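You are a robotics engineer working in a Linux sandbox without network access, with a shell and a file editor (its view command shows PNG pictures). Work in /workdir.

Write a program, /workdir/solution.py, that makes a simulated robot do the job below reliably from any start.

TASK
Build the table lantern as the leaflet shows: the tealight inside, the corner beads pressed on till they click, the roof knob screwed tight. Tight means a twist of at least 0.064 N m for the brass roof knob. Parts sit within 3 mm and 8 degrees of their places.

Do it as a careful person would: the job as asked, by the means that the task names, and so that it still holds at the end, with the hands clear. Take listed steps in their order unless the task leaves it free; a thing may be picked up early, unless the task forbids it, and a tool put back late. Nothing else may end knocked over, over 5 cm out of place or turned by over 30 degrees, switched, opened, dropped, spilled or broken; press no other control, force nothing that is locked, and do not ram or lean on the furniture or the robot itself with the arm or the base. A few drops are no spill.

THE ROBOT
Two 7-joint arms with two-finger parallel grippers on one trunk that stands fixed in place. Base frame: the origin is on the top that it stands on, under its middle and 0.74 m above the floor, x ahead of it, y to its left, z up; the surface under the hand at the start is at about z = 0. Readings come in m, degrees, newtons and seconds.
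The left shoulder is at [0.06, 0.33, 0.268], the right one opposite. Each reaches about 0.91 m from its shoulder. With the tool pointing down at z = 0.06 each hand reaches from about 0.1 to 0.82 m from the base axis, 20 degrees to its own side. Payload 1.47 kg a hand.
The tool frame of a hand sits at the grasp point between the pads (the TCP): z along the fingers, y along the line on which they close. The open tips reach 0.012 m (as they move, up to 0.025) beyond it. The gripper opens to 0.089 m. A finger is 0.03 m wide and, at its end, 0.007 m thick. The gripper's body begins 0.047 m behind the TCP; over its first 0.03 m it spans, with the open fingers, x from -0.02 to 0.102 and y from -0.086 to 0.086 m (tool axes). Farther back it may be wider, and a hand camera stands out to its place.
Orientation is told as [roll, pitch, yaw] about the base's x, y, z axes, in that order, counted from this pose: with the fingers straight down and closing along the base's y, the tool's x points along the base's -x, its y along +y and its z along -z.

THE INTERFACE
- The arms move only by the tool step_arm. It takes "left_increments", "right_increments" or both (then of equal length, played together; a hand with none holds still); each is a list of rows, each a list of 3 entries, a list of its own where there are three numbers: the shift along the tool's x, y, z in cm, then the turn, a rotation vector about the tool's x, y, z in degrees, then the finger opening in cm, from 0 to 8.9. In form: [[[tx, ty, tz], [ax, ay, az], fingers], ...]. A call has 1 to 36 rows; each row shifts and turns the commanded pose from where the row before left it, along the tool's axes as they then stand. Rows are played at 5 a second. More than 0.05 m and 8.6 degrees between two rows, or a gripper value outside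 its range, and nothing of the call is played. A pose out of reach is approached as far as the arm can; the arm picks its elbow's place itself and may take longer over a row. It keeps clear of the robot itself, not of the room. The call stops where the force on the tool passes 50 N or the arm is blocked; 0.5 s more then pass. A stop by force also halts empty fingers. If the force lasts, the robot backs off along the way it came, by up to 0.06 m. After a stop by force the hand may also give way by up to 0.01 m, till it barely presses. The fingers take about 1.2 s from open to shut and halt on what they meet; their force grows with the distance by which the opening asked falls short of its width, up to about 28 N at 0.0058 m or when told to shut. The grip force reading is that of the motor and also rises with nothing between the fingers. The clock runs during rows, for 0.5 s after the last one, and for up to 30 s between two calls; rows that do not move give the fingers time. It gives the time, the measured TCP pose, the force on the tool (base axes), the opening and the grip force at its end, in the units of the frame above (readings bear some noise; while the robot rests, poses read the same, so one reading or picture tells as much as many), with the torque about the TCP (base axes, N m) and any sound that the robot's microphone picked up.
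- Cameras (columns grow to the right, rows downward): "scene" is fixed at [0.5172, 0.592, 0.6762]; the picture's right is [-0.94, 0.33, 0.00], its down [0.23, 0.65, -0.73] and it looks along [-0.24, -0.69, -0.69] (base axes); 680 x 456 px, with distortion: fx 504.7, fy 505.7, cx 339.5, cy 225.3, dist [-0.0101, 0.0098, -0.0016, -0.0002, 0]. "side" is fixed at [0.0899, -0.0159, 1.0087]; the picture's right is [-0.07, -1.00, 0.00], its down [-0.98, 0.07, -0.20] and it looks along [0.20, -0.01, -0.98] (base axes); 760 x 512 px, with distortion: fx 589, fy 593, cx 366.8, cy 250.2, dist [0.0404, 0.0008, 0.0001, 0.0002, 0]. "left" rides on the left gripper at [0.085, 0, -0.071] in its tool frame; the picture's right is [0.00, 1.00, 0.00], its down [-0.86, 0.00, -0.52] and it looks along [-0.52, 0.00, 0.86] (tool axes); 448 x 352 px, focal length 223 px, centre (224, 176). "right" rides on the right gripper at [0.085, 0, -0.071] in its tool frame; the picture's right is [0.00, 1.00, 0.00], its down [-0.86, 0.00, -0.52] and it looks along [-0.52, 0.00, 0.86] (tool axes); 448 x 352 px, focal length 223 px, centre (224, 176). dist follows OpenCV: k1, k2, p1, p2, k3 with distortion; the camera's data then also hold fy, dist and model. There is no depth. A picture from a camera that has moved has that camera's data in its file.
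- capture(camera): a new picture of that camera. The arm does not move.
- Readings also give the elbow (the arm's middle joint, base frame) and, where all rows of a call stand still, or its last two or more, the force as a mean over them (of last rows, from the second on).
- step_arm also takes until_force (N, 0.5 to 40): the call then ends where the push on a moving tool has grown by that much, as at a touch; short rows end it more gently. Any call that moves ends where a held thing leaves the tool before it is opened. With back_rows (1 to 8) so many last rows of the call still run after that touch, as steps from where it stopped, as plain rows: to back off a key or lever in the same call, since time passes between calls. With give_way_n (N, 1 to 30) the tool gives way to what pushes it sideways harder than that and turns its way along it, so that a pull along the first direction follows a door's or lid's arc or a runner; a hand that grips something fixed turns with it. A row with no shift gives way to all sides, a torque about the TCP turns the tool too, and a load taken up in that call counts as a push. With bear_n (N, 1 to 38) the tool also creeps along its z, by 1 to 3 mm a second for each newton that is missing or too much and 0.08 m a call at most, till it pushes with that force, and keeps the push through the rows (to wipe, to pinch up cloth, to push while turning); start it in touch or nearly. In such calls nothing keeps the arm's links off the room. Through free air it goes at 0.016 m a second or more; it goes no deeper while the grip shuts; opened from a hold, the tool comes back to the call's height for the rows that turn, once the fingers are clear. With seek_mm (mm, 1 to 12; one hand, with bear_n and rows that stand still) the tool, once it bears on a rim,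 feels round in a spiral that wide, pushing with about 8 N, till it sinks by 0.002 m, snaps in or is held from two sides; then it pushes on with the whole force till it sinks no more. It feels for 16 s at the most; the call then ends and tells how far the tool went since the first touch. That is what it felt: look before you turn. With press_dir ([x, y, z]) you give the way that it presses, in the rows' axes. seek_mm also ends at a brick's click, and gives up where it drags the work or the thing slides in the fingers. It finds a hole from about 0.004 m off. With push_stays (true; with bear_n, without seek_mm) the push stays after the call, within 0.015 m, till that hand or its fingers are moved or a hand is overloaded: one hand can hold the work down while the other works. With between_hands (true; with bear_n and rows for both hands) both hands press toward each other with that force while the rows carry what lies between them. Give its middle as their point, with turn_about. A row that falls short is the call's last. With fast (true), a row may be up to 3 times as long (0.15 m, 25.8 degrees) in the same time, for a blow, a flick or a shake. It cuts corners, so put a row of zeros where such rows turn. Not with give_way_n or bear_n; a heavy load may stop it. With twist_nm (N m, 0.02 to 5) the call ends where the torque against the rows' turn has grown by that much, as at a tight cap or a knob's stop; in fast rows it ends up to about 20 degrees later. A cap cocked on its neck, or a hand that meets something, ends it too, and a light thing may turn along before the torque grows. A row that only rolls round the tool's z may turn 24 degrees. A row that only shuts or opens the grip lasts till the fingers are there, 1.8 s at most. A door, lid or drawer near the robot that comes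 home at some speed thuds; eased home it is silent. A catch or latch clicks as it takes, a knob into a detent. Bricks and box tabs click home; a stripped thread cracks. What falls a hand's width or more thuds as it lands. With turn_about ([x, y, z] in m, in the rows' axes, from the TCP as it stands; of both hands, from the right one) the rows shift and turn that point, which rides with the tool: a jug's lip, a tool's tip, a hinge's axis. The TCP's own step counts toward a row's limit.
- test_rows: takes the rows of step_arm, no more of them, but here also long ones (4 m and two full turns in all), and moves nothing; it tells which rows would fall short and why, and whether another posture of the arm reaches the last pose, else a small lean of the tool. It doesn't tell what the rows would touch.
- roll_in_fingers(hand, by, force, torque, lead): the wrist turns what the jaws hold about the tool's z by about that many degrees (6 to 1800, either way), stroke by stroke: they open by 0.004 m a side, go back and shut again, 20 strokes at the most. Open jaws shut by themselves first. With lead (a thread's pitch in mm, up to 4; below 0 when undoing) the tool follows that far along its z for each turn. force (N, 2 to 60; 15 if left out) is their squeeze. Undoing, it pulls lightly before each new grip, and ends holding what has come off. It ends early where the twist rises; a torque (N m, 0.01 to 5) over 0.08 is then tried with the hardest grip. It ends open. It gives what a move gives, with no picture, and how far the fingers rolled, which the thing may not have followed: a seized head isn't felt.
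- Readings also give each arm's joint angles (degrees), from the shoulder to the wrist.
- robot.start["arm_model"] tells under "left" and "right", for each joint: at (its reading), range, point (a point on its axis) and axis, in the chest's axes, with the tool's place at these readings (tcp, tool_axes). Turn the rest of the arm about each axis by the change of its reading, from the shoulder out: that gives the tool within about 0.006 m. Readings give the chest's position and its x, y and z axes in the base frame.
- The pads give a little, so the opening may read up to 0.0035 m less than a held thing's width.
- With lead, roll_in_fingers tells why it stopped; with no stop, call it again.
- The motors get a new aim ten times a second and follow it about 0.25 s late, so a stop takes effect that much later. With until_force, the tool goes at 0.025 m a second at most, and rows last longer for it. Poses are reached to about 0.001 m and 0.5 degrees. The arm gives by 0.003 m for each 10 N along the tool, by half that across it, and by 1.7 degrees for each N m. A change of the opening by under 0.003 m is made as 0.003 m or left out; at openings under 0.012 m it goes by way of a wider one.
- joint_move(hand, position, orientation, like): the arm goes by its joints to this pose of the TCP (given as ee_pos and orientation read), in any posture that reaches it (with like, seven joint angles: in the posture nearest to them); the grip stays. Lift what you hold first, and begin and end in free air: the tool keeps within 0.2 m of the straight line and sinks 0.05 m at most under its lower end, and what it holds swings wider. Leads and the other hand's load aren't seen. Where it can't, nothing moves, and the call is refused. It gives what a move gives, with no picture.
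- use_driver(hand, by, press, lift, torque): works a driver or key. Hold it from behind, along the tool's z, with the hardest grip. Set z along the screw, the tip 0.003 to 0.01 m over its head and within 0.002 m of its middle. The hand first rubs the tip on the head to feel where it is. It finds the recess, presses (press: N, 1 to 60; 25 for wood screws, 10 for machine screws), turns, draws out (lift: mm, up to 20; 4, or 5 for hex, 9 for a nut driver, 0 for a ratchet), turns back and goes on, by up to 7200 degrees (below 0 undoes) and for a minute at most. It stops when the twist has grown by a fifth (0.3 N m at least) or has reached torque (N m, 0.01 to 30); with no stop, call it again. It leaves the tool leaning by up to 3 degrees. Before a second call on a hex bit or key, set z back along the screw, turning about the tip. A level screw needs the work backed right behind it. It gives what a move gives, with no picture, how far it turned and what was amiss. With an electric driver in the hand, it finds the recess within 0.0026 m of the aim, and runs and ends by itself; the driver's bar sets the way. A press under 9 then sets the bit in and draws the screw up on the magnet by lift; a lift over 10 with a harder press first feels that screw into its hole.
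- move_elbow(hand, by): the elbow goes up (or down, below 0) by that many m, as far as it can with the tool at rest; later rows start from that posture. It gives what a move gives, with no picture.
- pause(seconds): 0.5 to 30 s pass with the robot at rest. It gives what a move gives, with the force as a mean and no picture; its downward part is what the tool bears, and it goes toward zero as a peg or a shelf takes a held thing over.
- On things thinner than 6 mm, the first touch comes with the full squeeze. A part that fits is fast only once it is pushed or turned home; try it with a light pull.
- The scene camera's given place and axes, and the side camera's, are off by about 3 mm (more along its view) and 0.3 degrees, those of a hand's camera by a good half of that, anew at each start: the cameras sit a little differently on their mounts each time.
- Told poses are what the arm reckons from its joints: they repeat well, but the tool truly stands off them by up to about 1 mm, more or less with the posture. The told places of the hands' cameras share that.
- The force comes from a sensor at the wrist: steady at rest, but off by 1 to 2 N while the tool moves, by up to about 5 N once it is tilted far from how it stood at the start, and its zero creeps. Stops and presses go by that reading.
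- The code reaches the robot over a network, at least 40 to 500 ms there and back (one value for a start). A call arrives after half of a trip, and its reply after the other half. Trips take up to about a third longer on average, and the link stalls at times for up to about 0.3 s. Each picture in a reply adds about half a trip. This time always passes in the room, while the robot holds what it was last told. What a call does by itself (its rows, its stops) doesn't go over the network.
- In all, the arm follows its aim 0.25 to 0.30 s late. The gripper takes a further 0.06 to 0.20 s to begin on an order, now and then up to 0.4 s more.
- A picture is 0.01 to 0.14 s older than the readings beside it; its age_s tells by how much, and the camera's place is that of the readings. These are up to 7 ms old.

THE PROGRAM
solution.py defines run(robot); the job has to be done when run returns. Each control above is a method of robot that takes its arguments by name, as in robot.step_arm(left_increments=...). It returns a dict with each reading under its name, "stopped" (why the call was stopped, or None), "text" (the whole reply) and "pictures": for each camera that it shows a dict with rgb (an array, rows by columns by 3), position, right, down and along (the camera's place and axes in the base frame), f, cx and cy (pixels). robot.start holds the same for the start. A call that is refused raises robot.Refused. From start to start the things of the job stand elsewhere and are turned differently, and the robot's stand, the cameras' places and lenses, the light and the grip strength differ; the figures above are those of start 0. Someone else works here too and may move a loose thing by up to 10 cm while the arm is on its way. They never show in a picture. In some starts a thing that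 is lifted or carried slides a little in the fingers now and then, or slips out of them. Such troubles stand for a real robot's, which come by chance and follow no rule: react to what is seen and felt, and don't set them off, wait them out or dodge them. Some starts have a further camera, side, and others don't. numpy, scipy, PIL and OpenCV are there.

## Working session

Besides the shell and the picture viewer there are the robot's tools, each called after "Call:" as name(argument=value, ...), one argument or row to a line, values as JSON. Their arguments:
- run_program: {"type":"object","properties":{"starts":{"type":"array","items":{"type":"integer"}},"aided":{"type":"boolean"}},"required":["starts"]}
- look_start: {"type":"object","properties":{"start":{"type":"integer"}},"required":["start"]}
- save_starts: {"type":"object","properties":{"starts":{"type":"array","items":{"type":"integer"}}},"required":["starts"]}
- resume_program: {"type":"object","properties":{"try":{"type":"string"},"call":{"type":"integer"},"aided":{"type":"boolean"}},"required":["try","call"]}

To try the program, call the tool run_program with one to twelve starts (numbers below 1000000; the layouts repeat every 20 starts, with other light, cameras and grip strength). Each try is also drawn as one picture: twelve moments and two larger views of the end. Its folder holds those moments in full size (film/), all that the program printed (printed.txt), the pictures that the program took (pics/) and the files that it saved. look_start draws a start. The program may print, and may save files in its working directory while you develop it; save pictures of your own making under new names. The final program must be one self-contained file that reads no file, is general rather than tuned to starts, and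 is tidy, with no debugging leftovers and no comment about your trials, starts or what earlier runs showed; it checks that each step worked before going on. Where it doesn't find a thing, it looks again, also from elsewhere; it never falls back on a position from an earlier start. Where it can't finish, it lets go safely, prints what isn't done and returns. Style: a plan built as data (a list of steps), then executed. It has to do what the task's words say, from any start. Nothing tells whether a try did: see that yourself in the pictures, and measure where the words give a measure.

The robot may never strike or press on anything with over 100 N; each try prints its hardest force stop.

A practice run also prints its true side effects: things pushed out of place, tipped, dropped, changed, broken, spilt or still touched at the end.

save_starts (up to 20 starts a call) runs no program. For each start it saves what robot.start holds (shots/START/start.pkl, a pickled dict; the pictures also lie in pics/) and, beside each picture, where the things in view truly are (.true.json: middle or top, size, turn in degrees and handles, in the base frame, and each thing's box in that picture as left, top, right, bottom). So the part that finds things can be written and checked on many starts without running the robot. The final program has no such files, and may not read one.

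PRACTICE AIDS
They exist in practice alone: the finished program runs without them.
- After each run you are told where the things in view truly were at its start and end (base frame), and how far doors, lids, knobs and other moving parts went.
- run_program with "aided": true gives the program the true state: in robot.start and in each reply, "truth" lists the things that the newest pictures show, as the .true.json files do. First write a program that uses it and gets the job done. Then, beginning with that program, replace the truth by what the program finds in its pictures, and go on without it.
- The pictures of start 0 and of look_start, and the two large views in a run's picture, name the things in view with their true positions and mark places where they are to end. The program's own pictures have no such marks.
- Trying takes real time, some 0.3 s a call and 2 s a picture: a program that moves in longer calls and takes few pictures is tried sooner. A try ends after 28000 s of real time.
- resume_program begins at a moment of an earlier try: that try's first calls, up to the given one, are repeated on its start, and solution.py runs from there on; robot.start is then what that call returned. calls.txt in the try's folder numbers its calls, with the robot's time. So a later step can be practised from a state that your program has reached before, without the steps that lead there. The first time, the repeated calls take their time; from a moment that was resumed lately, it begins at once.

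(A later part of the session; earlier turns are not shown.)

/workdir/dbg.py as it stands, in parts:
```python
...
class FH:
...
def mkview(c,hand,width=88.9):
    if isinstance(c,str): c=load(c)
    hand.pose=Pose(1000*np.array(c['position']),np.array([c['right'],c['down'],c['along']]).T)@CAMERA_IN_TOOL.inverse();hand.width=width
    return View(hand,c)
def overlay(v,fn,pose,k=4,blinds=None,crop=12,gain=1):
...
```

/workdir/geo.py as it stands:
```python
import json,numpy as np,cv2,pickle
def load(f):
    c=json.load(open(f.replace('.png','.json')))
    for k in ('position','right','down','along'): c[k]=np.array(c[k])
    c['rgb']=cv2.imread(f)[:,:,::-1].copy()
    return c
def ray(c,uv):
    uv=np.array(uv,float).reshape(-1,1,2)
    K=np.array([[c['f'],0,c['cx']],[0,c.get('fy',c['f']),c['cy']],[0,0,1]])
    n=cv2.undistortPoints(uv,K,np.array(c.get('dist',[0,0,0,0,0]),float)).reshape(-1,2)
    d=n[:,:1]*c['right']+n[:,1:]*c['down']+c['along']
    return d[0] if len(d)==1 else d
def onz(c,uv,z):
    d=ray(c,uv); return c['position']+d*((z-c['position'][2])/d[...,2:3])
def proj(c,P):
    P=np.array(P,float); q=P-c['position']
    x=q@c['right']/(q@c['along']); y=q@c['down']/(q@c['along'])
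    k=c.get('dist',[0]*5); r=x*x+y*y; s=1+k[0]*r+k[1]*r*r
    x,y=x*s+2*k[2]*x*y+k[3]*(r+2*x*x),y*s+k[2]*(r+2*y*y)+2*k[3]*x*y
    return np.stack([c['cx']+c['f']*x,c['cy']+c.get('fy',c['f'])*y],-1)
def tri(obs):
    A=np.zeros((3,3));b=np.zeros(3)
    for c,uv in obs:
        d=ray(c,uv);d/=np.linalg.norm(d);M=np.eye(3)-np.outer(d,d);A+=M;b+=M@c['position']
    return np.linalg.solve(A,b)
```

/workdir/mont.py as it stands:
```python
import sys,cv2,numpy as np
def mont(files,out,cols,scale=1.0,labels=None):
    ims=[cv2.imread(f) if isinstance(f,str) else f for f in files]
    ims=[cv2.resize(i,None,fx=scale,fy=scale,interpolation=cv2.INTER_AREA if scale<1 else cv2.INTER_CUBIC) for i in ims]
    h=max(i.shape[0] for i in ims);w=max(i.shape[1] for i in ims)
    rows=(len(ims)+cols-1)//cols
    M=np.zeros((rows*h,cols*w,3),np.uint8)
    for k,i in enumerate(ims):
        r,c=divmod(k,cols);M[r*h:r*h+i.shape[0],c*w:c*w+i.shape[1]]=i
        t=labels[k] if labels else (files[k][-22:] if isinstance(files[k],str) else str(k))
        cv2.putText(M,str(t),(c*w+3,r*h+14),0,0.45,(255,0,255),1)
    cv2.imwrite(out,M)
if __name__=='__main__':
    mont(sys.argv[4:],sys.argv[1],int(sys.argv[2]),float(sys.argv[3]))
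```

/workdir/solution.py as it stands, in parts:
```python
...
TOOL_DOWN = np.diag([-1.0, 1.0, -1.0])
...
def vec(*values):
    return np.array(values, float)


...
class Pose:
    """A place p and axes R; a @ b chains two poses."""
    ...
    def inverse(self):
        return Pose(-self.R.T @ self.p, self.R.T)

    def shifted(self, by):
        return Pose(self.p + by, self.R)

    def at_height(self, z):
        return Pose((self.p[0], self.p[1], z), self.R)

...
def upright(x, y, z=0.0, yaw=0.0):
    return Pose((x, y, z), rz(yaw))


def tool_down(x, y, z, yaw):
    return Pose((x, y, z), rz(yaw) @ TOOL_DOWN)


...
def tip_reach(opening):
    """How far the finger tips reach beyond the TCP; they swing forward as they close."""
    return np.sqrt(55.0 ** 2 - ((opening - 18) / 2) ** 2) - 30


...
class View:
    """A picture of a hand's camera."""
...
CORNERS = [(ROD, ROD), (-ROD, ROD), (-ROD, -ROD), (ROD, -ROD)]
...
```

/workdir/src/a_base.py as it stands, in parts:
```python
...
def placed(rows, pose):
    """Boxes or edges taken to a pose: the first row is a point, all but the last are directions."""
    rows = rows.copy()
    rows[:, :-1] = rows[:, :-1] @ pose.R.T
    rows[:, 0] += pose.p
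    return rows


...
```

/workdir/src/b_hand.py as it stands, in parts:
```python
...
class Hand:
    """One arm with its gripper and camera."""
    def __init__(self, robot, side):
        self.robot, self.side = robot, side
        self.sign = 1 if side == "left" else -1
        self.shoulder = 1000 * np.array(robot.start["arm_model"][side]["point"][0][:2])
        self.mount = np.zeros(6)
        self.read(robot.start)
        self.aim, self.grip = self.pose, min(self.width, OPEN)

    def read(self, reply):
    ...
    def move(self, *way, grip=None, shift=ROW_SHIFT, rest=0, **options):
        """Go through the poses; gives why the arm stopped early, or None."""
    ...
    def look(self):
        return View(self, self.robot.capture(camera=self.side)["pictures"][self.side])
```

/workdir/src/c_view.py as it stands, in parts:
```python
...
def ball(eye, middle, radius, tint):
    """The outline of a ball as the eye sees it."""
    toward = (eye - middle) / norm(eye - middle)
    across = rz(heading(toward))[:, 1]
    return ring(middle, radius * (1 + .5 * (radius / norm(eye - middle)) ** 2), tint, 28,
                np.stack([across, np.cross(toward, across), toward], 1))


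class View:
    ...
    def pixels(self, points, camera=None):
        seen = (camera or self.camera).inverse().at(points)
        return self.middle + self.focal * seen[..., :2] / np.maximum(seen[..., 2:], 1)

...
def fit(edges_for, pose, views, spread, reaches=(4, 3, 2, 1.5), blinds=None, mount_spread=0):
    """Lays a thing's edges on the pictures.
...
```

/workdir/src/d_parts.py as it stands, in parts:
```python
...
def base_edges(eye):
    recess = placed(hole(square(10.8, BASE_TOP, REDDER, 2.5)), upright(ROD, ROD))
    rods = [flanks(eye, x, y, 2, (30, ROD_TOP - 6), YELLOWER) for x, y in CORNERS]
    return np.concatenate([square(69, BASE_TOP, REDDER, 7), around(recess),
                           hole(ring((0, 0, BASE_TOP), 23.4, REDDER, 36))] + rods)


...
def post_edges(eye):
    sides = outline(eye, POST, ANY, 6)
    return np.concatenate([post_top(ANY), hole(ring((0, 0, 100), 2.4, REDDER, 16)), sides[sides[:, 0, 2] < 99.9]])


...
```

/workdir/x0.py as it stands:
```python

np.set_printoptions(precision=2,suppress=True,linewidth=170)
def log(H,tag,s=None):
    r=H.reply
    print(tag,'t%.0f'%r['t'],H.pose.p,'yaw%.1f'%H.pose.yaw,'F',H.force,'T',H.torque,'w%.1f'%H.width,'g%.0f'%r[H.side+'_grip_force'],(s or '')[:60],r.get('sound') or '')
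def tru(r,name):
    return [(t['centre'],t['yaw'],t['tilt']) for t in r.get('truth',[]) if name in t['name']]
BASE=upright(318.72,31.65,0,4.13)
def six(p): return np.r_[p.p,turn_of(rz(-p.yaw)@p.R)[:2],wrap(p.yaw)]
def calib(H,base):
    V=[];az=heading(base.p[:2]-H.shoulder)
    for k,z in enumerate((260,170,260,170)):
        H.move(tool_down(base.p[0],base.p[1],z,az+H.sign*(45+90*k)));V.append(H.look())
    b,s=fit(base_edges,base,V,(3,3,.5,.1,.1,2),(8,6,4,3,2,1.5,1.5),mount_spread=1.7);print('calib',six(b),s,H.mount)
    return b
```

View /workdir/v/a.png

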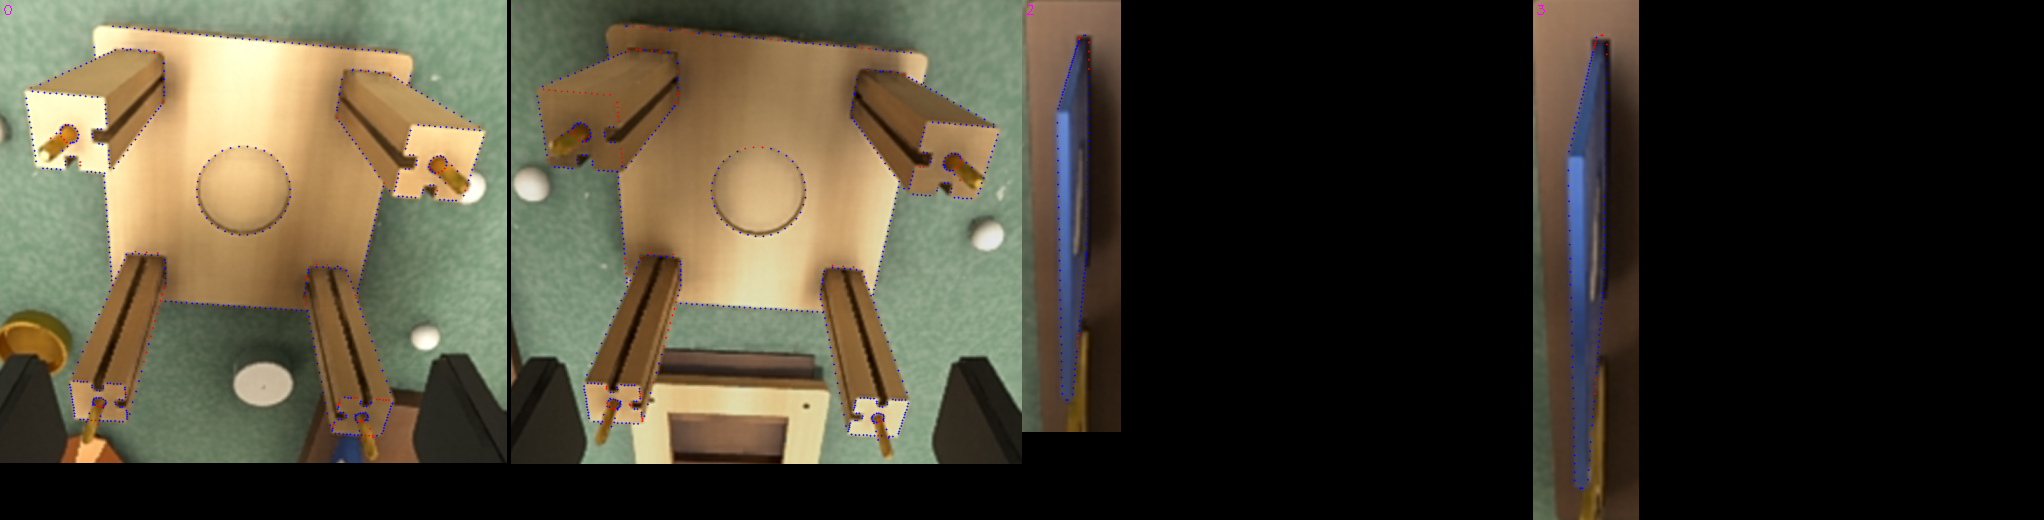

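```bash
cd /workdir && sed -i 's|self.shoulder = 1000 \* np.array(robot.start\["arm_model"\]\[side\]\["point"\]\[0\]\[:2\])|self.shoulder = vec(60, 330 * self.sign)|' src/b_hand.py && cat > e9.py <<'EOF'
def run(robot):
    L,R=Hand(robot,'left'),Hand(robot,'right');R.mount=vec(0.45,0.15,0.08,-0.04,0.04,0.02)
    base=upright(319.15,31.55,0,4.85);p=upright(418.1,-157.1,4,-90)
    g=tool_down(418.1,-157.1,99,-90)
    R.move(g,grip=30);log(R,'at');R.move(grip=0);log(R,'shut');R.look()
    e=p.inverse()@R.pose;off=Pose((e.p[0]*1,0,e.p[2]),TOOL_DOWN).inverse()
    print(six(e))
    s=R.move(R.aim.at_height(120),until_force=10);log(R,'up',s)
    R.move(R.aim.at_height(260));R.look()
    seat=base@upright(0,50,0,0)
    def at(dx,dy,z): return seat@upright(dx,dy,z,0)@off.inverse()
    R.move(at(0,30,165),at(0,30,140));R.look();R.move(at(0,0,140));R.look()
    for dx,dy in ((0,0),(0,.5),(0,-.5),(0,1),(0,-1),(0,1.5),(0,-1.5),(.5,0),(-.5,0),(1,0),(-1,0),(1.5,0),(-1.5,0),(2.2,0),(-2.2,0),(0,0)):
        R.move(at(dx,dy,118));e=six(seat.inverse()@R.pose@off)
        s=R.move(at(dx,dy,108),until_force=2.5,shift=5);print(e[[0,1,5]],six(seat.inverse()@R.pose@off),R.force,R.torque,bool(s))
        if dx or dy: R.move(R.aim.shifted((0,0,118-(R.aim@off).p[2])))
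        if (dx,dy)==(0,0):R.look()
    R.look()
EOF
cat src/[a-d]_*.py x0.py e9.py > solution.py
```

```text
(no output)
```

Call:
resume_program(
  try="012_start0",
  call=64,
  aided=true,
)

```text
start 0: the program ran to its end; ended at 179 s after 59 calls; force stops 0; side effects: lantern pane3 is still touched; picture: runs/013_start0/film.png
truly, at the start (base frame, m): lantern base middle [0.319, 0.032, 0.066], turned -86.0 degrees; brass tealight dish middle [0.204, -0.095, 0.007], turned -164.0 degrees; tealight middle [0.352, -0.096, 0.009], turned 9.0 degrees; grooved post middle [0.478, 0.272, 0.062], turned 95.0 degrees; grooved post middle [0.483, 0.219, 0.062], turned -175.0 degrees; grooved post middle [0.487, 0.165, 0.062], turned 95.0 degrees; grooved post middle [0.492, 0.111, 0.062], turned -175.0 degrees; red window panel middle [0.494, -0.157, 0.052], turned -90.0 degrees; yellow window panel middle [0.414, -0.273, 0.052], turned -90.0 degrees; green window panel middle [0.494, -0.273, 0.052], turned -90.0 degrees; blue window panel middle [0.414, -0.157, 0.052], turned -90.0 degrees; square frame middle [0.31, 0.222, 0.019], turned -84.0 degrees; copper roof middle [0.226, -0.233, 0.029], turned 30.0 degrees; white corner bead middle [0.499, 0.033, 0.008], turned 75.0 degrees; white corner bead middle [0.447, -0.049, 0.008], turned -39.0 degrees; white corner bead middle [0.189, 0.039, 0.008], turned 111.0 degrees
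truly, at the end (base frame, m): lantern base middle [0.319, 0.032, 0.066], turned -85.0 degrees; brass tealight dish middle [0.204, -0.095, 0.007], turned -164.0 degrees; tealight middle [0.352, -0.096, 0.009], turned 9.0 degrees; grooved post middle [0.365, 0.086, 0.064], turned -176.0 degrees; grooved post middle [0.265, 0.078, 0.064], turned -87.0 degrees; grooved post middle [0.373, -0.014, 0.064], turned 94.0 degrees; grooved post middle [0.273, -0.022, 0.064], turned 4.0 degrees; red window panel middle [0.494, -0.157, 0.052], turned -90.0 degrees; yellow window panel middle [0.415, -0.273, 0.052], turned -90.0 degrees; green window panel middle [0.494, -0.273, 0.052], turned -90.0 degrees; blue window panel middle [0.314, 0.081, 0.156], turned 5.0 degrees; square frame middle [0.31, 0.222, 0.019], turned -84.0 degrees; copper roof middle [0.226, -0.233, 0.029], turned 30.0 degrees; white corner bead middle [0.499, 0.033, 0.008], turned 75.0 degrees; white corner bead middle [0.447, -0.049, 0.008], turned -39.0 degrees; white corner bead middle [0.189, 0.039, 0.008], turned 111.0 degrees
at t128 [ 418.3 -156.8   99.4] yaw-89.9 F [-0.4 -0.1 -0.2] T [ 0.02 -0.06  0.  ] w30.5 g0  
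shut t129 [ 418.2 -156.7   99.3] yaw-89.9 F [-0.3 -0.1 -0.1] T [ 0.02 -0.05  0.  ] w2.9 g25  
[ -0.4   0.1  95.3  -0.  179.9   0.1]
up t131 [ 419.1 -156.9  120.6] yaw-89.9 F [-0.2 -0.1 -0.2] T [ 0.   -0.02 -0.01] w2.9 g25  
[ 0.05  0.03 -0.15] [  0.07   0.16 107.7   -0.1    0.2   -0.15] [-0.3 -0.3 -0.2] [ 0.04 -0.04  0.  ] False
[ 0.31  0.71 -0.15] [  0.31   0.81 108.4    0.     0.2   -0.15] [-0.1 -0.2  0. ] [ 0.01 -0.01  0.01] False
[-0.08 -0.26 -0.15] [ -0.08  -0.26 108.1    0.     0.2   -0.15] [-0.1  0.  -0.1] [ 0.   -0.01  0.  ] False
[ 0.21  0.82 -0.15] [ -0.57   0.92 108.4   -0.1    0.2   -0.15] [-0.2 -0.5 -0.1] [ 0.   -0.04  0.01] False
[-0.14 -0.96 -0.15] [ -0.21  -0.65 108.1    0.     0.2   -0.15] [0.1 0.2 0. ] [-0.01  0.01  0.  ] False
[ 0.11  1.93 -0.15] [  0.28   2.03 114.3    0.     0.1   -0.15] [-0.1 -0.1  0.3] [ 0.02 -0.05  0.  ] True
[ 0.02 -1.47  0.25] [ -0.51  -1.83 113.1    0.     0.2    0.35] [-0.3  0.  -0.1] [-0.01 -0.04  0.  ] True
[ 0.35  0.01 -0.15] [  0.45  -0.   111.9    0.     0.2   -0.15] [-0.2 -0.3 -0.2] [ 0.03 -0.02  0.  ] True
[ 0.11  0.16 -0.15] [  0.31   0.05 108.4   -0.2   -0.3   -0.15] [ 0.  -0.2 -0.2] [0.01 0.01 0.  ] False
[ 1.29 -0.14 -0.15] [  1.11  -0.34 108.2   -0.2   -0.2   -0.15] [-0.3 -0.2 -0.2] [0.01 0.02 0.  ] False
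[-1.09  0.16 -0.15] [ -0.92  -0.15 108.5   -0.2   -0.3   -0.15] [-0.1 -0.2 -0.3] [ 0.02 -0.01  0.  ] False
[ 1.58 -0.36 -0.15] [  1.46   0.36 107.71   0.1   -0.4   -0.15] [-0.7 -0.5  0. ] [-0.01  0.03 -0.01] False
[-0.52  0.79 -0.15] [ -0.56   0.4  108.61   0.2   -0.4   -0.15] [ 0.  -0.1 -0.2] [0.01 0.   0.  ] False
[ 1.39 -0.06 -0.15] [  1.7    0.59 112.1    0.     0.2   -0.05] [-0.1  0.  -0.2] [-0.01 -0.01 -0.01] True
[-1.7  -0.11 -0.05] [ -1.85  -0.6  114.01   0.2   -0.4   -0.05] [ 0.1 -0.2  0.7] [-0.01  0.01  0.  ] True
[-0.02 -0.14 -0.05] [  0.04  -0.24 107.7   -0.1    0.2   -0.05] [0. 0. 0.] [ 0.01 -0.01  0.01] False
```

```bash
cd /workdir; python3 mont.py v/a.png 4 1 $(ls runs/013_start0/pics/*.png | tail -n 6|head -5); tail -2 runs/013_start0/calls.txt;ls runs/013_start0/pics/*.png | tail -n 6
```

```text
122 179.0 s capture
123 179.1 s capture
runs/013_start0/pics/089_right.png
runs/013_start0/pics/092_right.png
runs/013_start0/pics/094_right.png
runs/013_start0/pics/097_right.png
runs/013_start0/pics/147_right.png
runs/013_start0/pics/148_right.png
```

View /workdir/v/a.png

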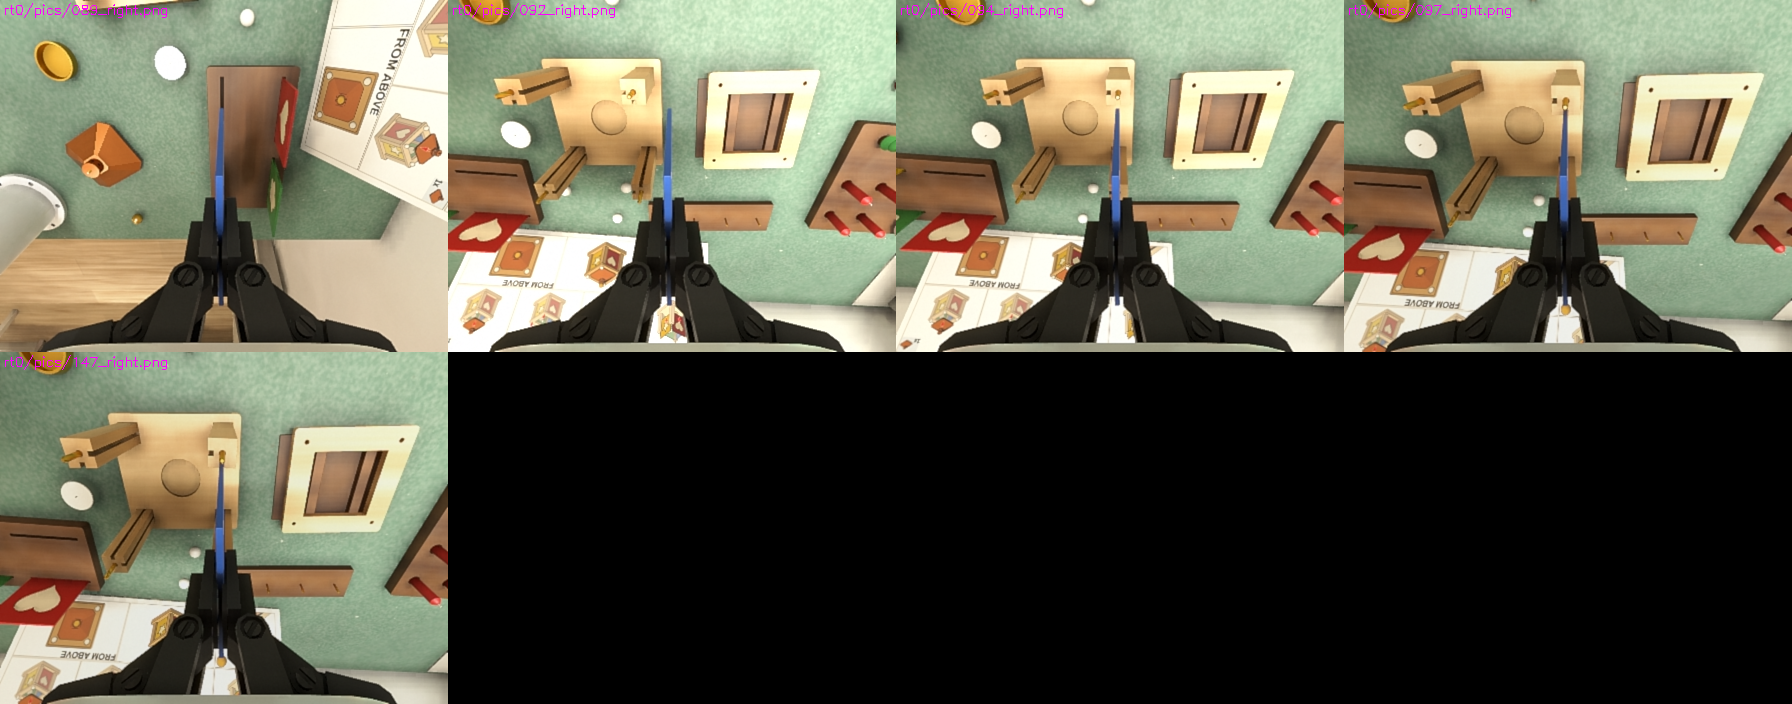

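```bash
cd /workdir && cat > t4.py <<'EOF'
exec(open('dbg.py').read())
def mid(f):
    im=cv2.imread(f).astype(np.float32).max(2);m=np.clip((75-im)/30,0,1)
    out=[]
    for rows in (slice(200,235),slice(255,290),slice(300,335)):
        a=m[rows];best=[]
        for c in np.arange(215,232,.25):
            M=np.float32([[-1,0,2*c],[0,1,0]]);b=cv2.warpAffine(a,M,a.shape[::-1]);best.append((abs(a-b)[:,60:390].sum(),c))
        out.append(min(best)[1])
    return out
for f in ['012_start0/pics/000_right','012_start0/pics/070_right','012_start0/pics/079_right','012_start0/pics/082_right','013_start0/pics/089_right','013_start0/pics/094_right','004_start0/pics/045_right','012_start0/pics/053_left','011_start0/pics/004_left','004_start0/pics/004_left']:
    print(f,mid('runs/'+f+'.png'))
seats=[upright(*CORNERS[c],14,90*c) for c in range(4)]
b=upright(319,31.5,0,4.8)
bl=placed(np.concatenate([placed(POST,s) for s in seats]),b)
def lan(eye): return np.concatenate([base_edges(eye)]+[placed(post_edges(s.inverse().at(eye)),s) for s in seats])
H=FH([0.45,0.15,0.08,-0.04,0.04,0.02])
for n in ('092','094','097','147'):
    v=mkview(f'runs/013_start0/pics/{n}_right.png',H,3)
    b1,s=fit(lan,b,[v],(3,3,.5,.1,.1,2),(8,6,4,3,2,1.5,1.5),blinds=bl);print(six(b1),s)
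    p,s=fit(panel_edges,v.tool@Pose((0,0,95),TOOL_DOWN),[v],(2,2,2,1,1,1),(6,4,3,2,1.5));print('   ',six(Pose((0,0,95),TOOL_DOWN).inverse()@v.tool.inverse()@p),s)
EOF
python3 t4.py; ls runs/013_start0/pics | head
```

```text
012_start0/pics/000_right [np.float64(219.75), np.float64(219.5), np.float64(219.75)]
012_start0/pics/070_right [np.float64(220.0), np.float64(219.75), np.float64(219.25)]
012_start0/pics/079_right [np.float64(220.75), np.float64(219.5), np.float64(219.25)]
012_start0/pics/082_right [np.float64(219.75), np.float64(219.75), np.float64(219.0)]
013_start0/pics/089_right [np.float64(220.0), np.float64(219.25), np.float64(219.0)]
013_start0/pics/094_right [np.float64(220.0), np.float64(219.0), np.float64(219.0)]
004_start0/pics/045_right [np.float64(220.25), np.float64(220.25), np.float64(219.75)]
012_start0/pics/053_left [np.float64(224.5), np.float64(225.0), np.float64(225.0)]
011_start0/pics/004_left [np.float64(224.5), np.float64(225.0), np.float64(225.0)]
004_start0/pics/004_left [np.float64(224.5), np.float64(225.0), np.float64(224.5)]
[319.24  31.33   0.02  -0.05  -0.1    4.81] 0.9282576866764275
    [ 1.07 -1.13  0.37  0.06 -0.11  0.23] 0.7475728155339806
[318.97  31.5    0.24  -0.05   0.02   4.82] 0.8805513016845329
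    [ 1.37 -1.01 -0.    0.05  0.15  0.17] 0.7475728155339806
[319.48  31.69   0.16  -0.06  -0.08   4.84] 0.8948275862068965
    [-0.83 -0.91  1.41  0.07  0.36  0.06] 0.7475728155339806
[320.28  32.08  -0.09  -0.02  -0.18   4.75] 0.8558718861209964
    [ 0.09 -0.96  0.97  0.04  0.28  0.1 ] 0.7961165048543689
083_right.json
083_right.png
086_right.json
086_right.png
089_right.json
089_right.png
092_right.json
092_right.png
094_right.json
094_right.png
```

```bash
cd /workdir && cat >> t4.py <<'EOF'
ims=[]
for n in ('094','097','147'):
    v=mkview(f'runs/013_start0/pics/{n}_right.png',H,3)
    b1,s=fit(lan,b,[v],(3,3,.5,.1,.1,2),(8,6,4,3,2,1.5,1.5),blinds=bl)
    print(six(v.tool),v.tool.inverse().at(b1.at([[-50,50,114],[50,50,114]])),v.pixels(b1.at([[-50,50,114],[-50,50,132],[50,50,114]])))
    ims.append(overlay(v,lan,b1,6,bl,None)[6*55:6*200,6*185:6*260])
mont(ims,'v/a.png',4,1)
EOF
python3 t4.py | tail -n 15
```

```text
    [-0.83 -0.91  1.41  0.07  0.36  0.06] 0.7475728155339806
[320.28  32.08  -0.09  -0.02  -0.18   4.75] 0.8558718861209964
    [ 0.09 -0.96  0.97  0.04  0.28  0.1 ] 0.7961165048543689
[ 313.37   82.37  235.11   -0.01 -179.79    4.82] [[ 48.24  -0.97 121.06]
 [-51.76  -0.97 120.76]] [[221.59  92.38]
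 [221.44  97.08]
 [222.   192.08]]
[ 314.35   82.64  202.57    0.91 -179.77    4.78] [[ 49.02  -0.99  88.73]
 [-50.99  -0.88  88.2 ]] [[221.25 100.5 ]
 [221.01 106.98]
 [221.93 211.87]]
[ 314.31   82.62  202.64    0.42 -179.76    4.85] [[ 48.22  -0.55  89.12]
 [-51.78  -0.72  88.38]] [[221.89 101.53]
 [221.69 108.03]
 [222.09 212.4 ]]
```

View /workdir/v/a.png

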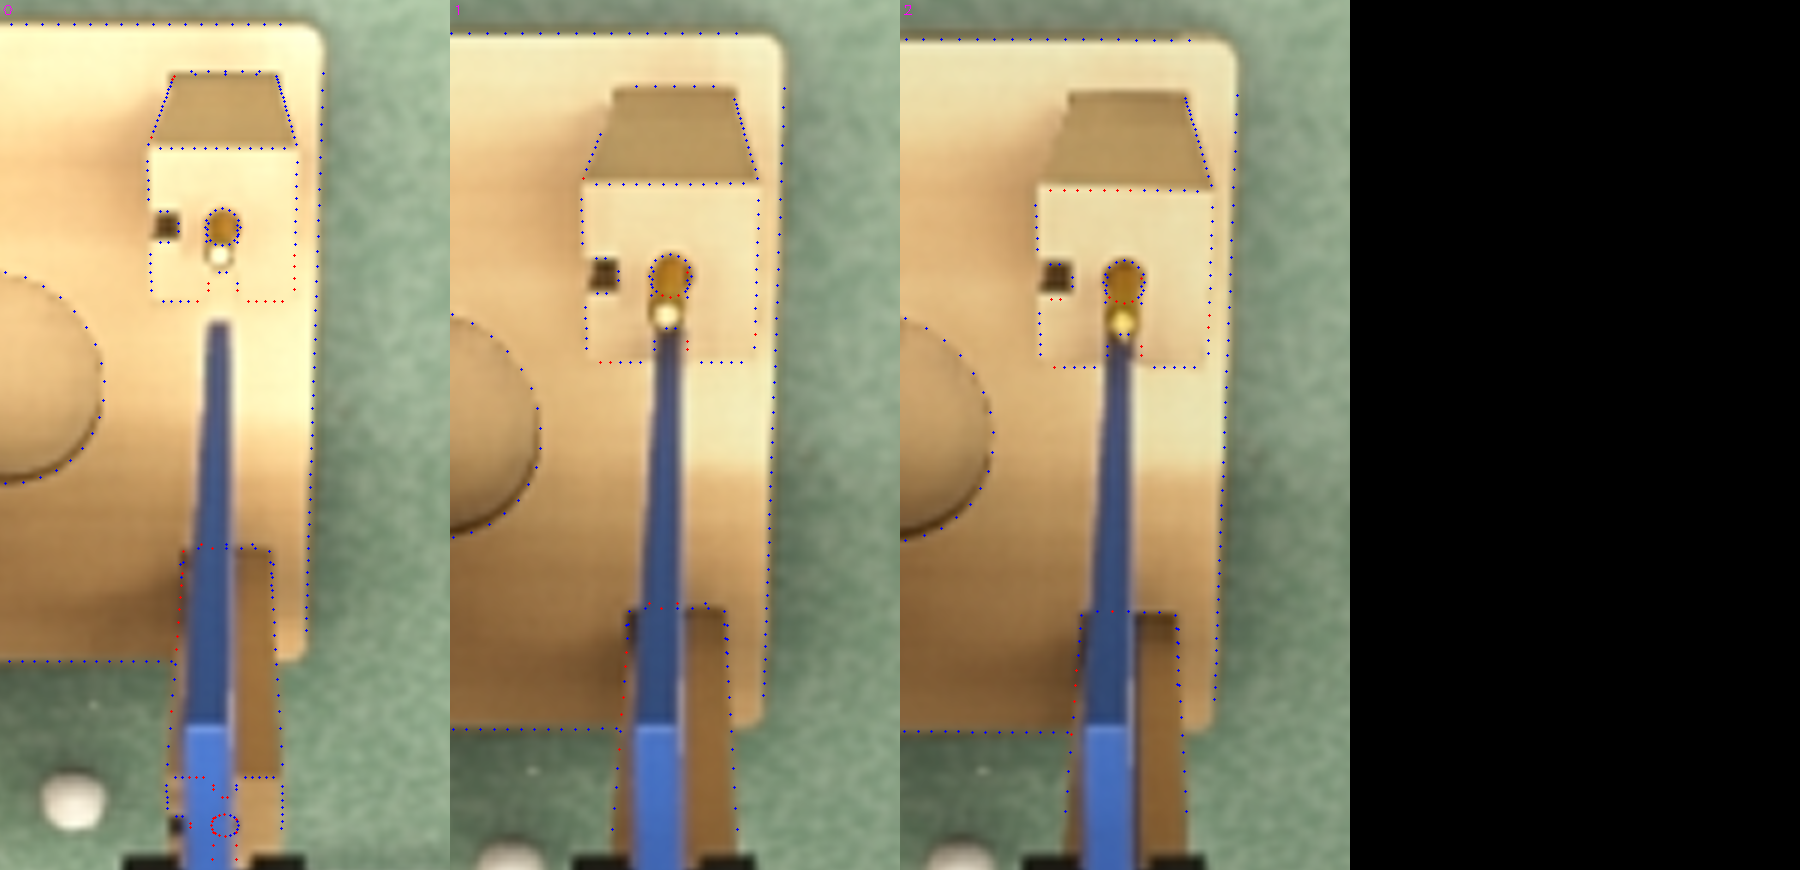

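```bash
cd /workdir && cat >> x0.py <<'EOF'
import pickle
_views=[]
def _look(self,tag=''):
    r=self.robot.capture(camera=self.side);pic=r['pictures'][self.side]
    rec=dict(pic,side=self.side,tool=(self.pose.p,self.pose.R),width=self.width,mount=self.mount,tag=tag,truth=r.get('truth'),t=r['t'] if 't' in r else 0)
    _views.append(rec)
    with open('views.pkl','ab') as f: pickle.dump(rec,f)
    return View(self,pic)
Hand.look=_look
EOF
cat >> dbg.py <<'EOF'
def recs(run):
    out=[]
    with open(glob.glob(f'/workdir/runs/{run}*/views.pkl')[0],'rb') as f:
        while True:
            try: out.append(pickle.load(f))
            except EOFError: return out
def rview(r,H=None):
    H=H or FH(r['mount']);H.pose=Pose(*r['tool']);H.width=r['width'];return View(H,r)
def sheet(R,cols=4,scale=1,idx=None):
    idx=range(len(R)) if idx is None else idx
    mont([R[i]['rgb'][:,:,::-1].copy() for i in idx],'v/a.png',cols,scale,[f"{i} {R[i]['tag']}" for i in idx])
EOF
cat > e10.py <<'EOF'
def run(robot):
    L,R=Hand(robot,'left'),Hand(robot,'right');R.mount=vec(0.45,0.15,0.08,-0.04,0.04,0.02);L.mount=vec(-0.7,1.7,-2.1,-0.11,0.05,0.03)
    R.grip=0
    s=R.move(R.aim.at_height(108),until_force=6);log(R,'down',s)
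    R.move(grip=20);R.move(R.aim.at_height(240));R.look('panel in')
    R.move(R.aim.at_height(380),tool_down(140,-640,380,-160))
    seats=[upright(*CORNERS[c],14,90*c) for c in range(4)]
    base=upright(319.5,32,0,4.8)
    bl=placed(np.concatenate([placed(POST,s) for s in seats]),base)
    def lan(eye): return np.concatenate([base_edges(eye)]+[placed(post_edges(s.inverse().at(eye)),s) for s in seats])
    L.move(tool_down(319,32,380,95),tool_down(319,32,200,95))
    base,q=fit(lan,base,[L.look('base')],(3,3,.5,.1,.1,2),(8,6,4,3,2,1.5),blinds=bl);print(six(base),q)
    f=upright(310,222,14,6);L.move(tool_down(310,222,200,96),tool_down(310,222,150,96),grip=44)
    f,q=fit(frame_edges,f,[L.look('frame')],(3,3,.3,0,0,3),(6,4,3,2,1.5));print(six(f),q)
    G=tool_down(52,0,1.5+tip_reach(24),90);g=f@G
    L.move(g.at_height(150),g.at_height(70));s=L.move(g,until_force=4);log(L,'at',s);L.move(grip=0);log(L,'shut');off=L.pose.inverse()@f
    L.look('shut');L.move(L.aim.at_height(220));log(L,'up');v=L.look('up')
    p,q=fit(frame_edges,v.tool@off,[v],(3,3,3,2,2,2),(8,6,4,3,2,1.5));print('inhand',six((v.tool@off).inverse()@p),q);off=v.tool.inverse()@p
    def at(dx,dy,z,a=0): return base@upright(dx,dy,z,a)@off.inverse()
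    L.move(at(0,0,190),at(0,0,145));L.look('over')
    for dx,dy,a in ((0,0,0),(1,0,0),(0,1.5,0),(0,0,1),(2,0,0),(0,0,2),(0,4,0),(0,0,0)):
        L.move(at(dx,dy,136,a));e=six(base.inverse()@L.pose@off)
        s=L.move(at(dx,dy,124,a),until_force=3,shift=5);print(e[[0,1,5]],six(base.inverse()@L.pose@off),L.force,L.torque,bool(s),L.width)
        if dy==4:L.look('miss')
        if dx or dy or a: L.move(L.aim.shifted((0,0,136-(L.aim@off).p[2])))
        if s:
            v=L.look('after');p,q=fit(frame_edges,v.tool@off,[v],(3,3,3,2,2,2),(8,6,4,3,2,1.5));print('inhand',six((v.tool@off).inverse()@p),q);off=v.tool.inverse()@p
    s=L.move(at(0,0,110),until_force=5,shift=5);print(six(base.inverse()@L.pose@off),s and 1)
    L.move(grip=44);L.move(L.aim.at_height(230));L.look('framed')
    b=vec(499,33,0);L.move(tool_down(499,33,230,95),tool_down(499,33,110,95),grip=36);L.look('bead');L.move(tool_down(499,33,60,95));L.look('bead')
EOF
cat src/[a-d]_*.py x0.py e10.py > solution.py
```

```text
(no output)
```

Call:
resume_program(
  try="013_start0",
  call=123,
  aided=true,
)

```text
start 0: the program ran to its end; ended at 239 s after 51 calls; force stops 0; side effects: none; picture: runs/014_start0/film.png
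truly, at the start (base frame, m): lantern base middle [0.319, 0.032, 0.066], turned -86.0 degrees; brass tealight dish middle [0.204, -0.095, 0.007], turned -164.0 degrees; tealight middle [0.352, -0.096, 0.009], turned 9.0 degrees; grooved post middle [0.478, 0.272, 0.062], turned 95.0 degrees; grooved post middle [0.483, 0.219, 0.062], turned -175.0 degrees; grooved post middle [0.487, 0.165, 0.062], turned 95.0 degrees; grooved post middle [0.492, 0.111, 0.062], turned -175.0 degrees; red window panel middle [0.494, -0.157, 0.052], turned -90.0 degrees; yellow window panel middle [0.414, -0.273, 0.052], turned -90.0 degrees; green window panel middle [0.494, -0.273, 0.052], turned -90.0 degrees; blue window panel middle [0.414, -0.157, 0.052], turned -90.0 degrees; square frame middle [0.31, 0.222, 0.019], turned -84.0 degrees; copper roof middle [0.226, -0.233, 0.029], turned 30.0 degrees; white corner bead middle [0.499, 0.033, 0.008], turned 75.0 degrees; white corner bead middle [0.447, -0.049, 0.008], turned -39.0 degrees; white corner bead middle [0.189, 0.039, 0.008], turned 111.0 degrees
truly, at the end (base frame, m): lantern base middle [0.319, 0.033, 0.066], turned -85.0 degrees; brass tealight dish middle [0.204, -0.095, 0.007], turned -164.0 degrees; tealight middle [0.352, -0.096, 0.009], turned 9.0 degrees; grooved post middle [0.364, 0.086, 0.064], turned -174.0 degrees; grooved post middle [0.265, 0.078, 0.064], turned -86.0 degrees; grooved post middle [0.373, -0.013, 0.064], turned 95.0 degrees; grooved post middle [0.273, -0.021, 0.064], turned 4.0 degrees; red window panel middle [0.494, -0.157, 0.052], turned -90.0 degrees; yellow window panel middle [0.415, -0.273, 0.052], turned -90.0 degrees; blue window panel middle [0.314, 0.082, 0.066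], turned 5.0 degrees; square frame middle [0.318, 0.032, 0.119], turned -85.0 degrees; copper roof middle [0.226, -0.233, 0.029], turned 30.0 degrees; white corner bead middle [0.495, -0.027, 0.008], turned 82.0 degrees; white corner bead middle [0.447, -0.049, 0.008], turned -39.0 degrees; white corner bead middle [0.189, 0.039, 0.008], turned 111.0 degrees; white corner bead middle [0.434, 0.049, 0.008], turned -85.0 degrees
down t184 [315.   81.6 113.4] yaw4.8 F [ 0.3 -0.1  0.5] T [-0.01 -0.03  0.  ] w2.9 g25 stopped in row 2 (right hand): the force on the tool changed 
[318.5   31.8    0.16  -0.09  -0.     4.69] 0.8440366972477065
[310.   222.19  14.21   0.     0.     5.87] 0.9930555555555556
at t204 [360.7 227.3  40. ] yaw-263.9 F [-0.6  0.3  0.2] T [-0.06 -0.08  0.  ] w44.4 g0  
shut t205 [360.8 227.3  40.1] yaw-264.0 F [-0.5  0.2  1.1] T [-0.03  0.03  0.01] w24.0 g28  
up t207 [360.8 226.9 220.1] yaw-264.0 F [-0.4  0.2 -0.5] T [-0.04 -0.09 -0.01] w24.0 g28  
inhand [-0.92 -0.23 -0.07 -0.18  0.13  0.2 ] 0.9069767441860465
[-0.28  0.24 -0.02] [  0.29  -0.09 124.3    0.12  -0.07  -0.02] [-0.5 -0.1  0.3] [ 0.   -0.09  0.  ] False 24.0
[ 1.08 -0.28 -0.02] [  1.44   0.33 124.3    0.12  -0.07   0.08] [-0.5  0.   0.2] [-0.07 -0.02  0.03] False 24.0
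[ 0.39  1.08 -0.02] [ -0.07   0.91 123.81   0.02  -0.17   0.08] [ 0.5  0.  -0.2] [-0.1  -0.08  0.01] False 24.0
[0.07 0.42 1.08] [  0.26  -0.32 130.28   0.12   0.13   0.88] [-0.6  0.4  0. ] [-0.07 -0.1   0.  ] True 24.0
inhand [ 0.46  0.32  1.46  0.14  0.94 -0.14] 0.8564102564102564
[1.99 0.34 0.05] [  1.77  -0.01 124.55  -0.24  -0.03   0.15] [-0.2  0.   0.1] [ 0.   -0.05  0.  ] False 24.0
[-0.19 -0.75  2.05] [  0.1   -0.33 132.35  -0.14  -0.03   2.05] [-0.2 -0.2  0.8] [0.03 0.   0.  ] True 24.0
inhand [-0.3  -0.02 -0.16  0.34  0.21  0.02] 0.8367346938775511
[-0.04  3.78  0.07] [  0.06   3.82 132.11  -0.    -0.02  -0.03] [-0.2  0.3  0.3] [-0.08 -0.08  0.01] True 24.0
inhand [-0.04  0.1   0.32  0.04  0.05  0.06] 0.8418367346938775
[-0.24  0.77  0.03] [ -0.45   0.71 124.23   0.13   0.03   0.03] [1.  0.2 0.4] [-0.05 -0.05  0.01] False 24.0
[ -0.31   0.01 114.33   0.13   0.03   0.03] 1
```

```bash
cd /workdir && python3 -c "
exec(open('dbg.py').read())
R=recs('014');print(len(R));sheet(R,4,1,[0,2,3,4,5,9,11,12,13][:8] if len(R)>13 else range(len(R))[-12:])"; tail -7 runs/014_start0/calls.txt
```

```text
13
168 234.4 s step_arm
169 235.6 s step_arm
170 235.7 s capture
171 237.5 s step_arm
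172 237.6 s capture
173 238.6 s step_arm
174 238.7 s capture
```

View /workdir/v/a.png

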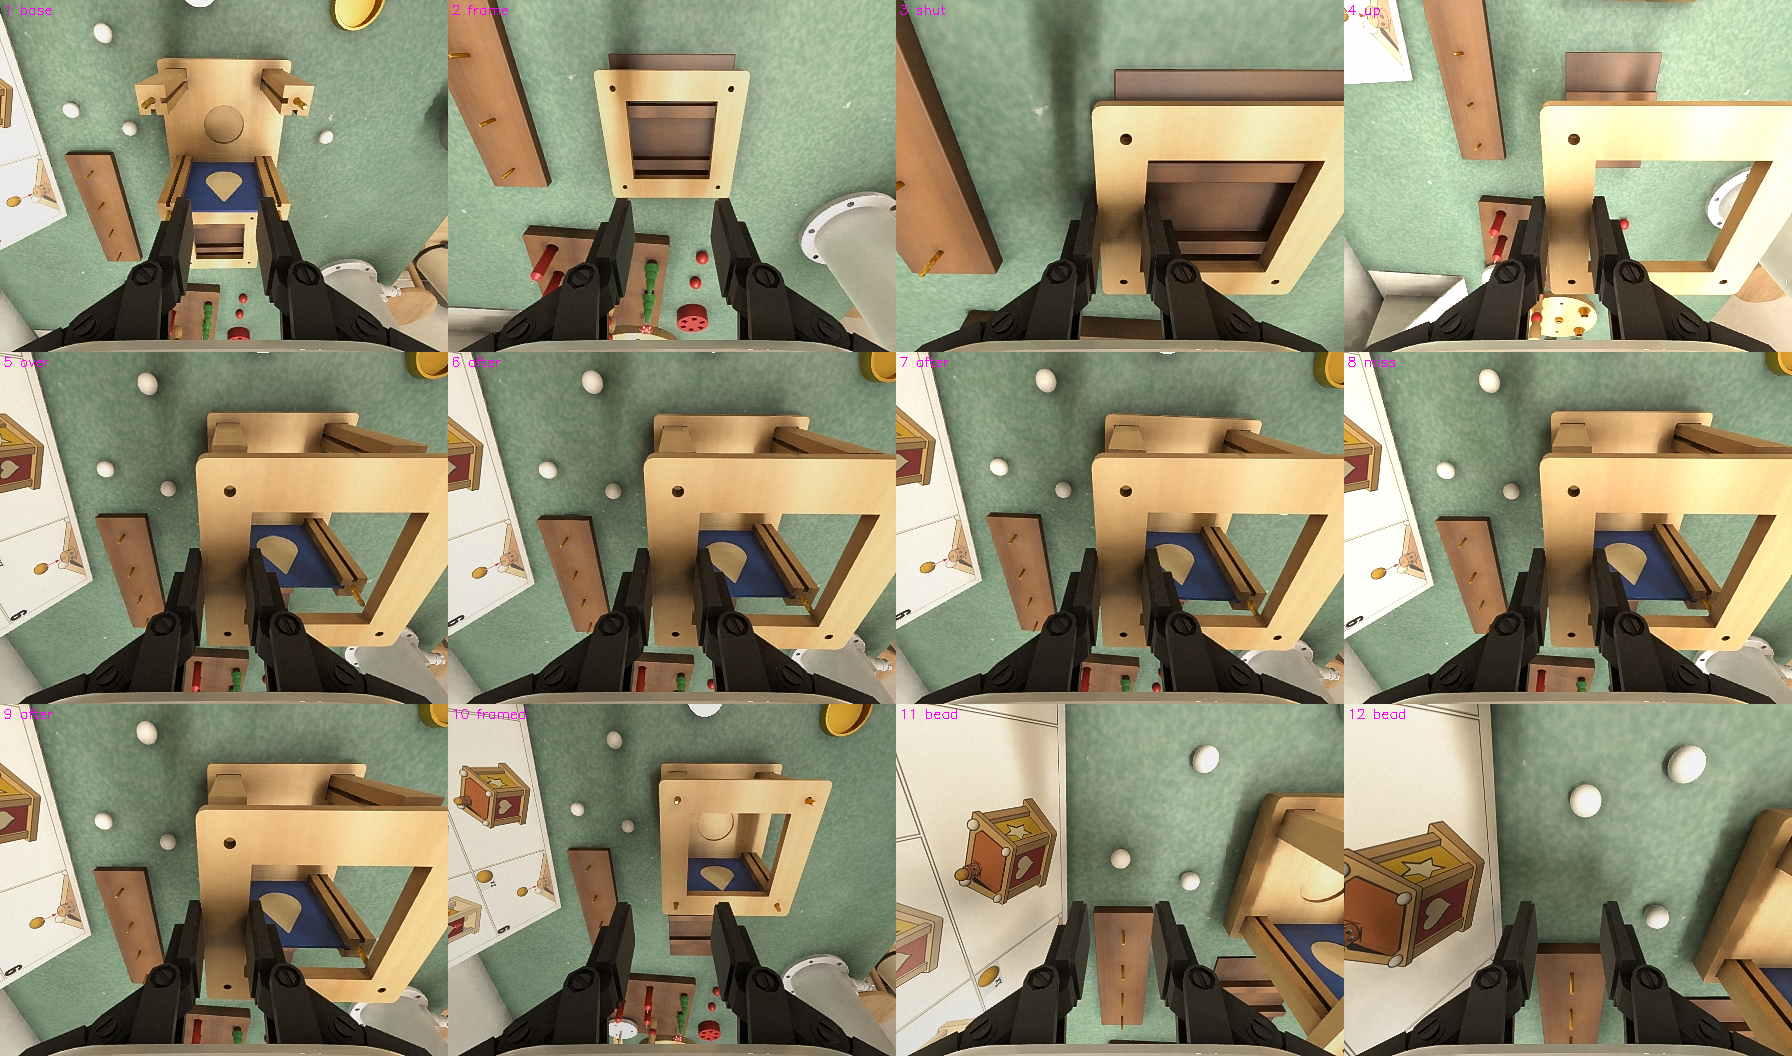

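```bash
cd /workdir; cat > t5.py <<'EOF'
exec(open('dbg.py').read())
R=recs('014');H=FH(R[10]['mount']);V=[rview(R[i],H) for i in (1,10,11,12)];ims=[]
for r in (8,8.5):
  for xy in ((447,-49),(434,49)):
    fn=lambda eye: ball(eye,vec(0,0,0),r,(.5,0,.5))
    p,q=fit(fn,upright(*xy,7),V,(2,2,2,0,0,0),(5,3,2,1.5));print(r,p.p,q)
    if r==8.5: ims+=[overlay(v,fn,p,8,crop=6) for v in V[1:]]
p,q=fit(fn,upright(495,-27,6.5),V[3:],(2,2,.1,0,0,0),(5,3,2,1.5));print(p.p,q);ims.append(overlay(V[3],fn,p,8,crop=6))
mont(ims,'v/a.png',4,1)
EOF
python3 t5.py
```

```text
8 [446.88 -48.77   7.85] 0.8303571428571429
8 [433.32  49.1    7.76] 0.9017857142857143
8.5 [447.03 -48.73   7.29] 0.9910714285714286
8.5 [433.38  49.22   7.33] 0.9732142857142857
[495.16 -26.78   6.5 ] 1.0
```

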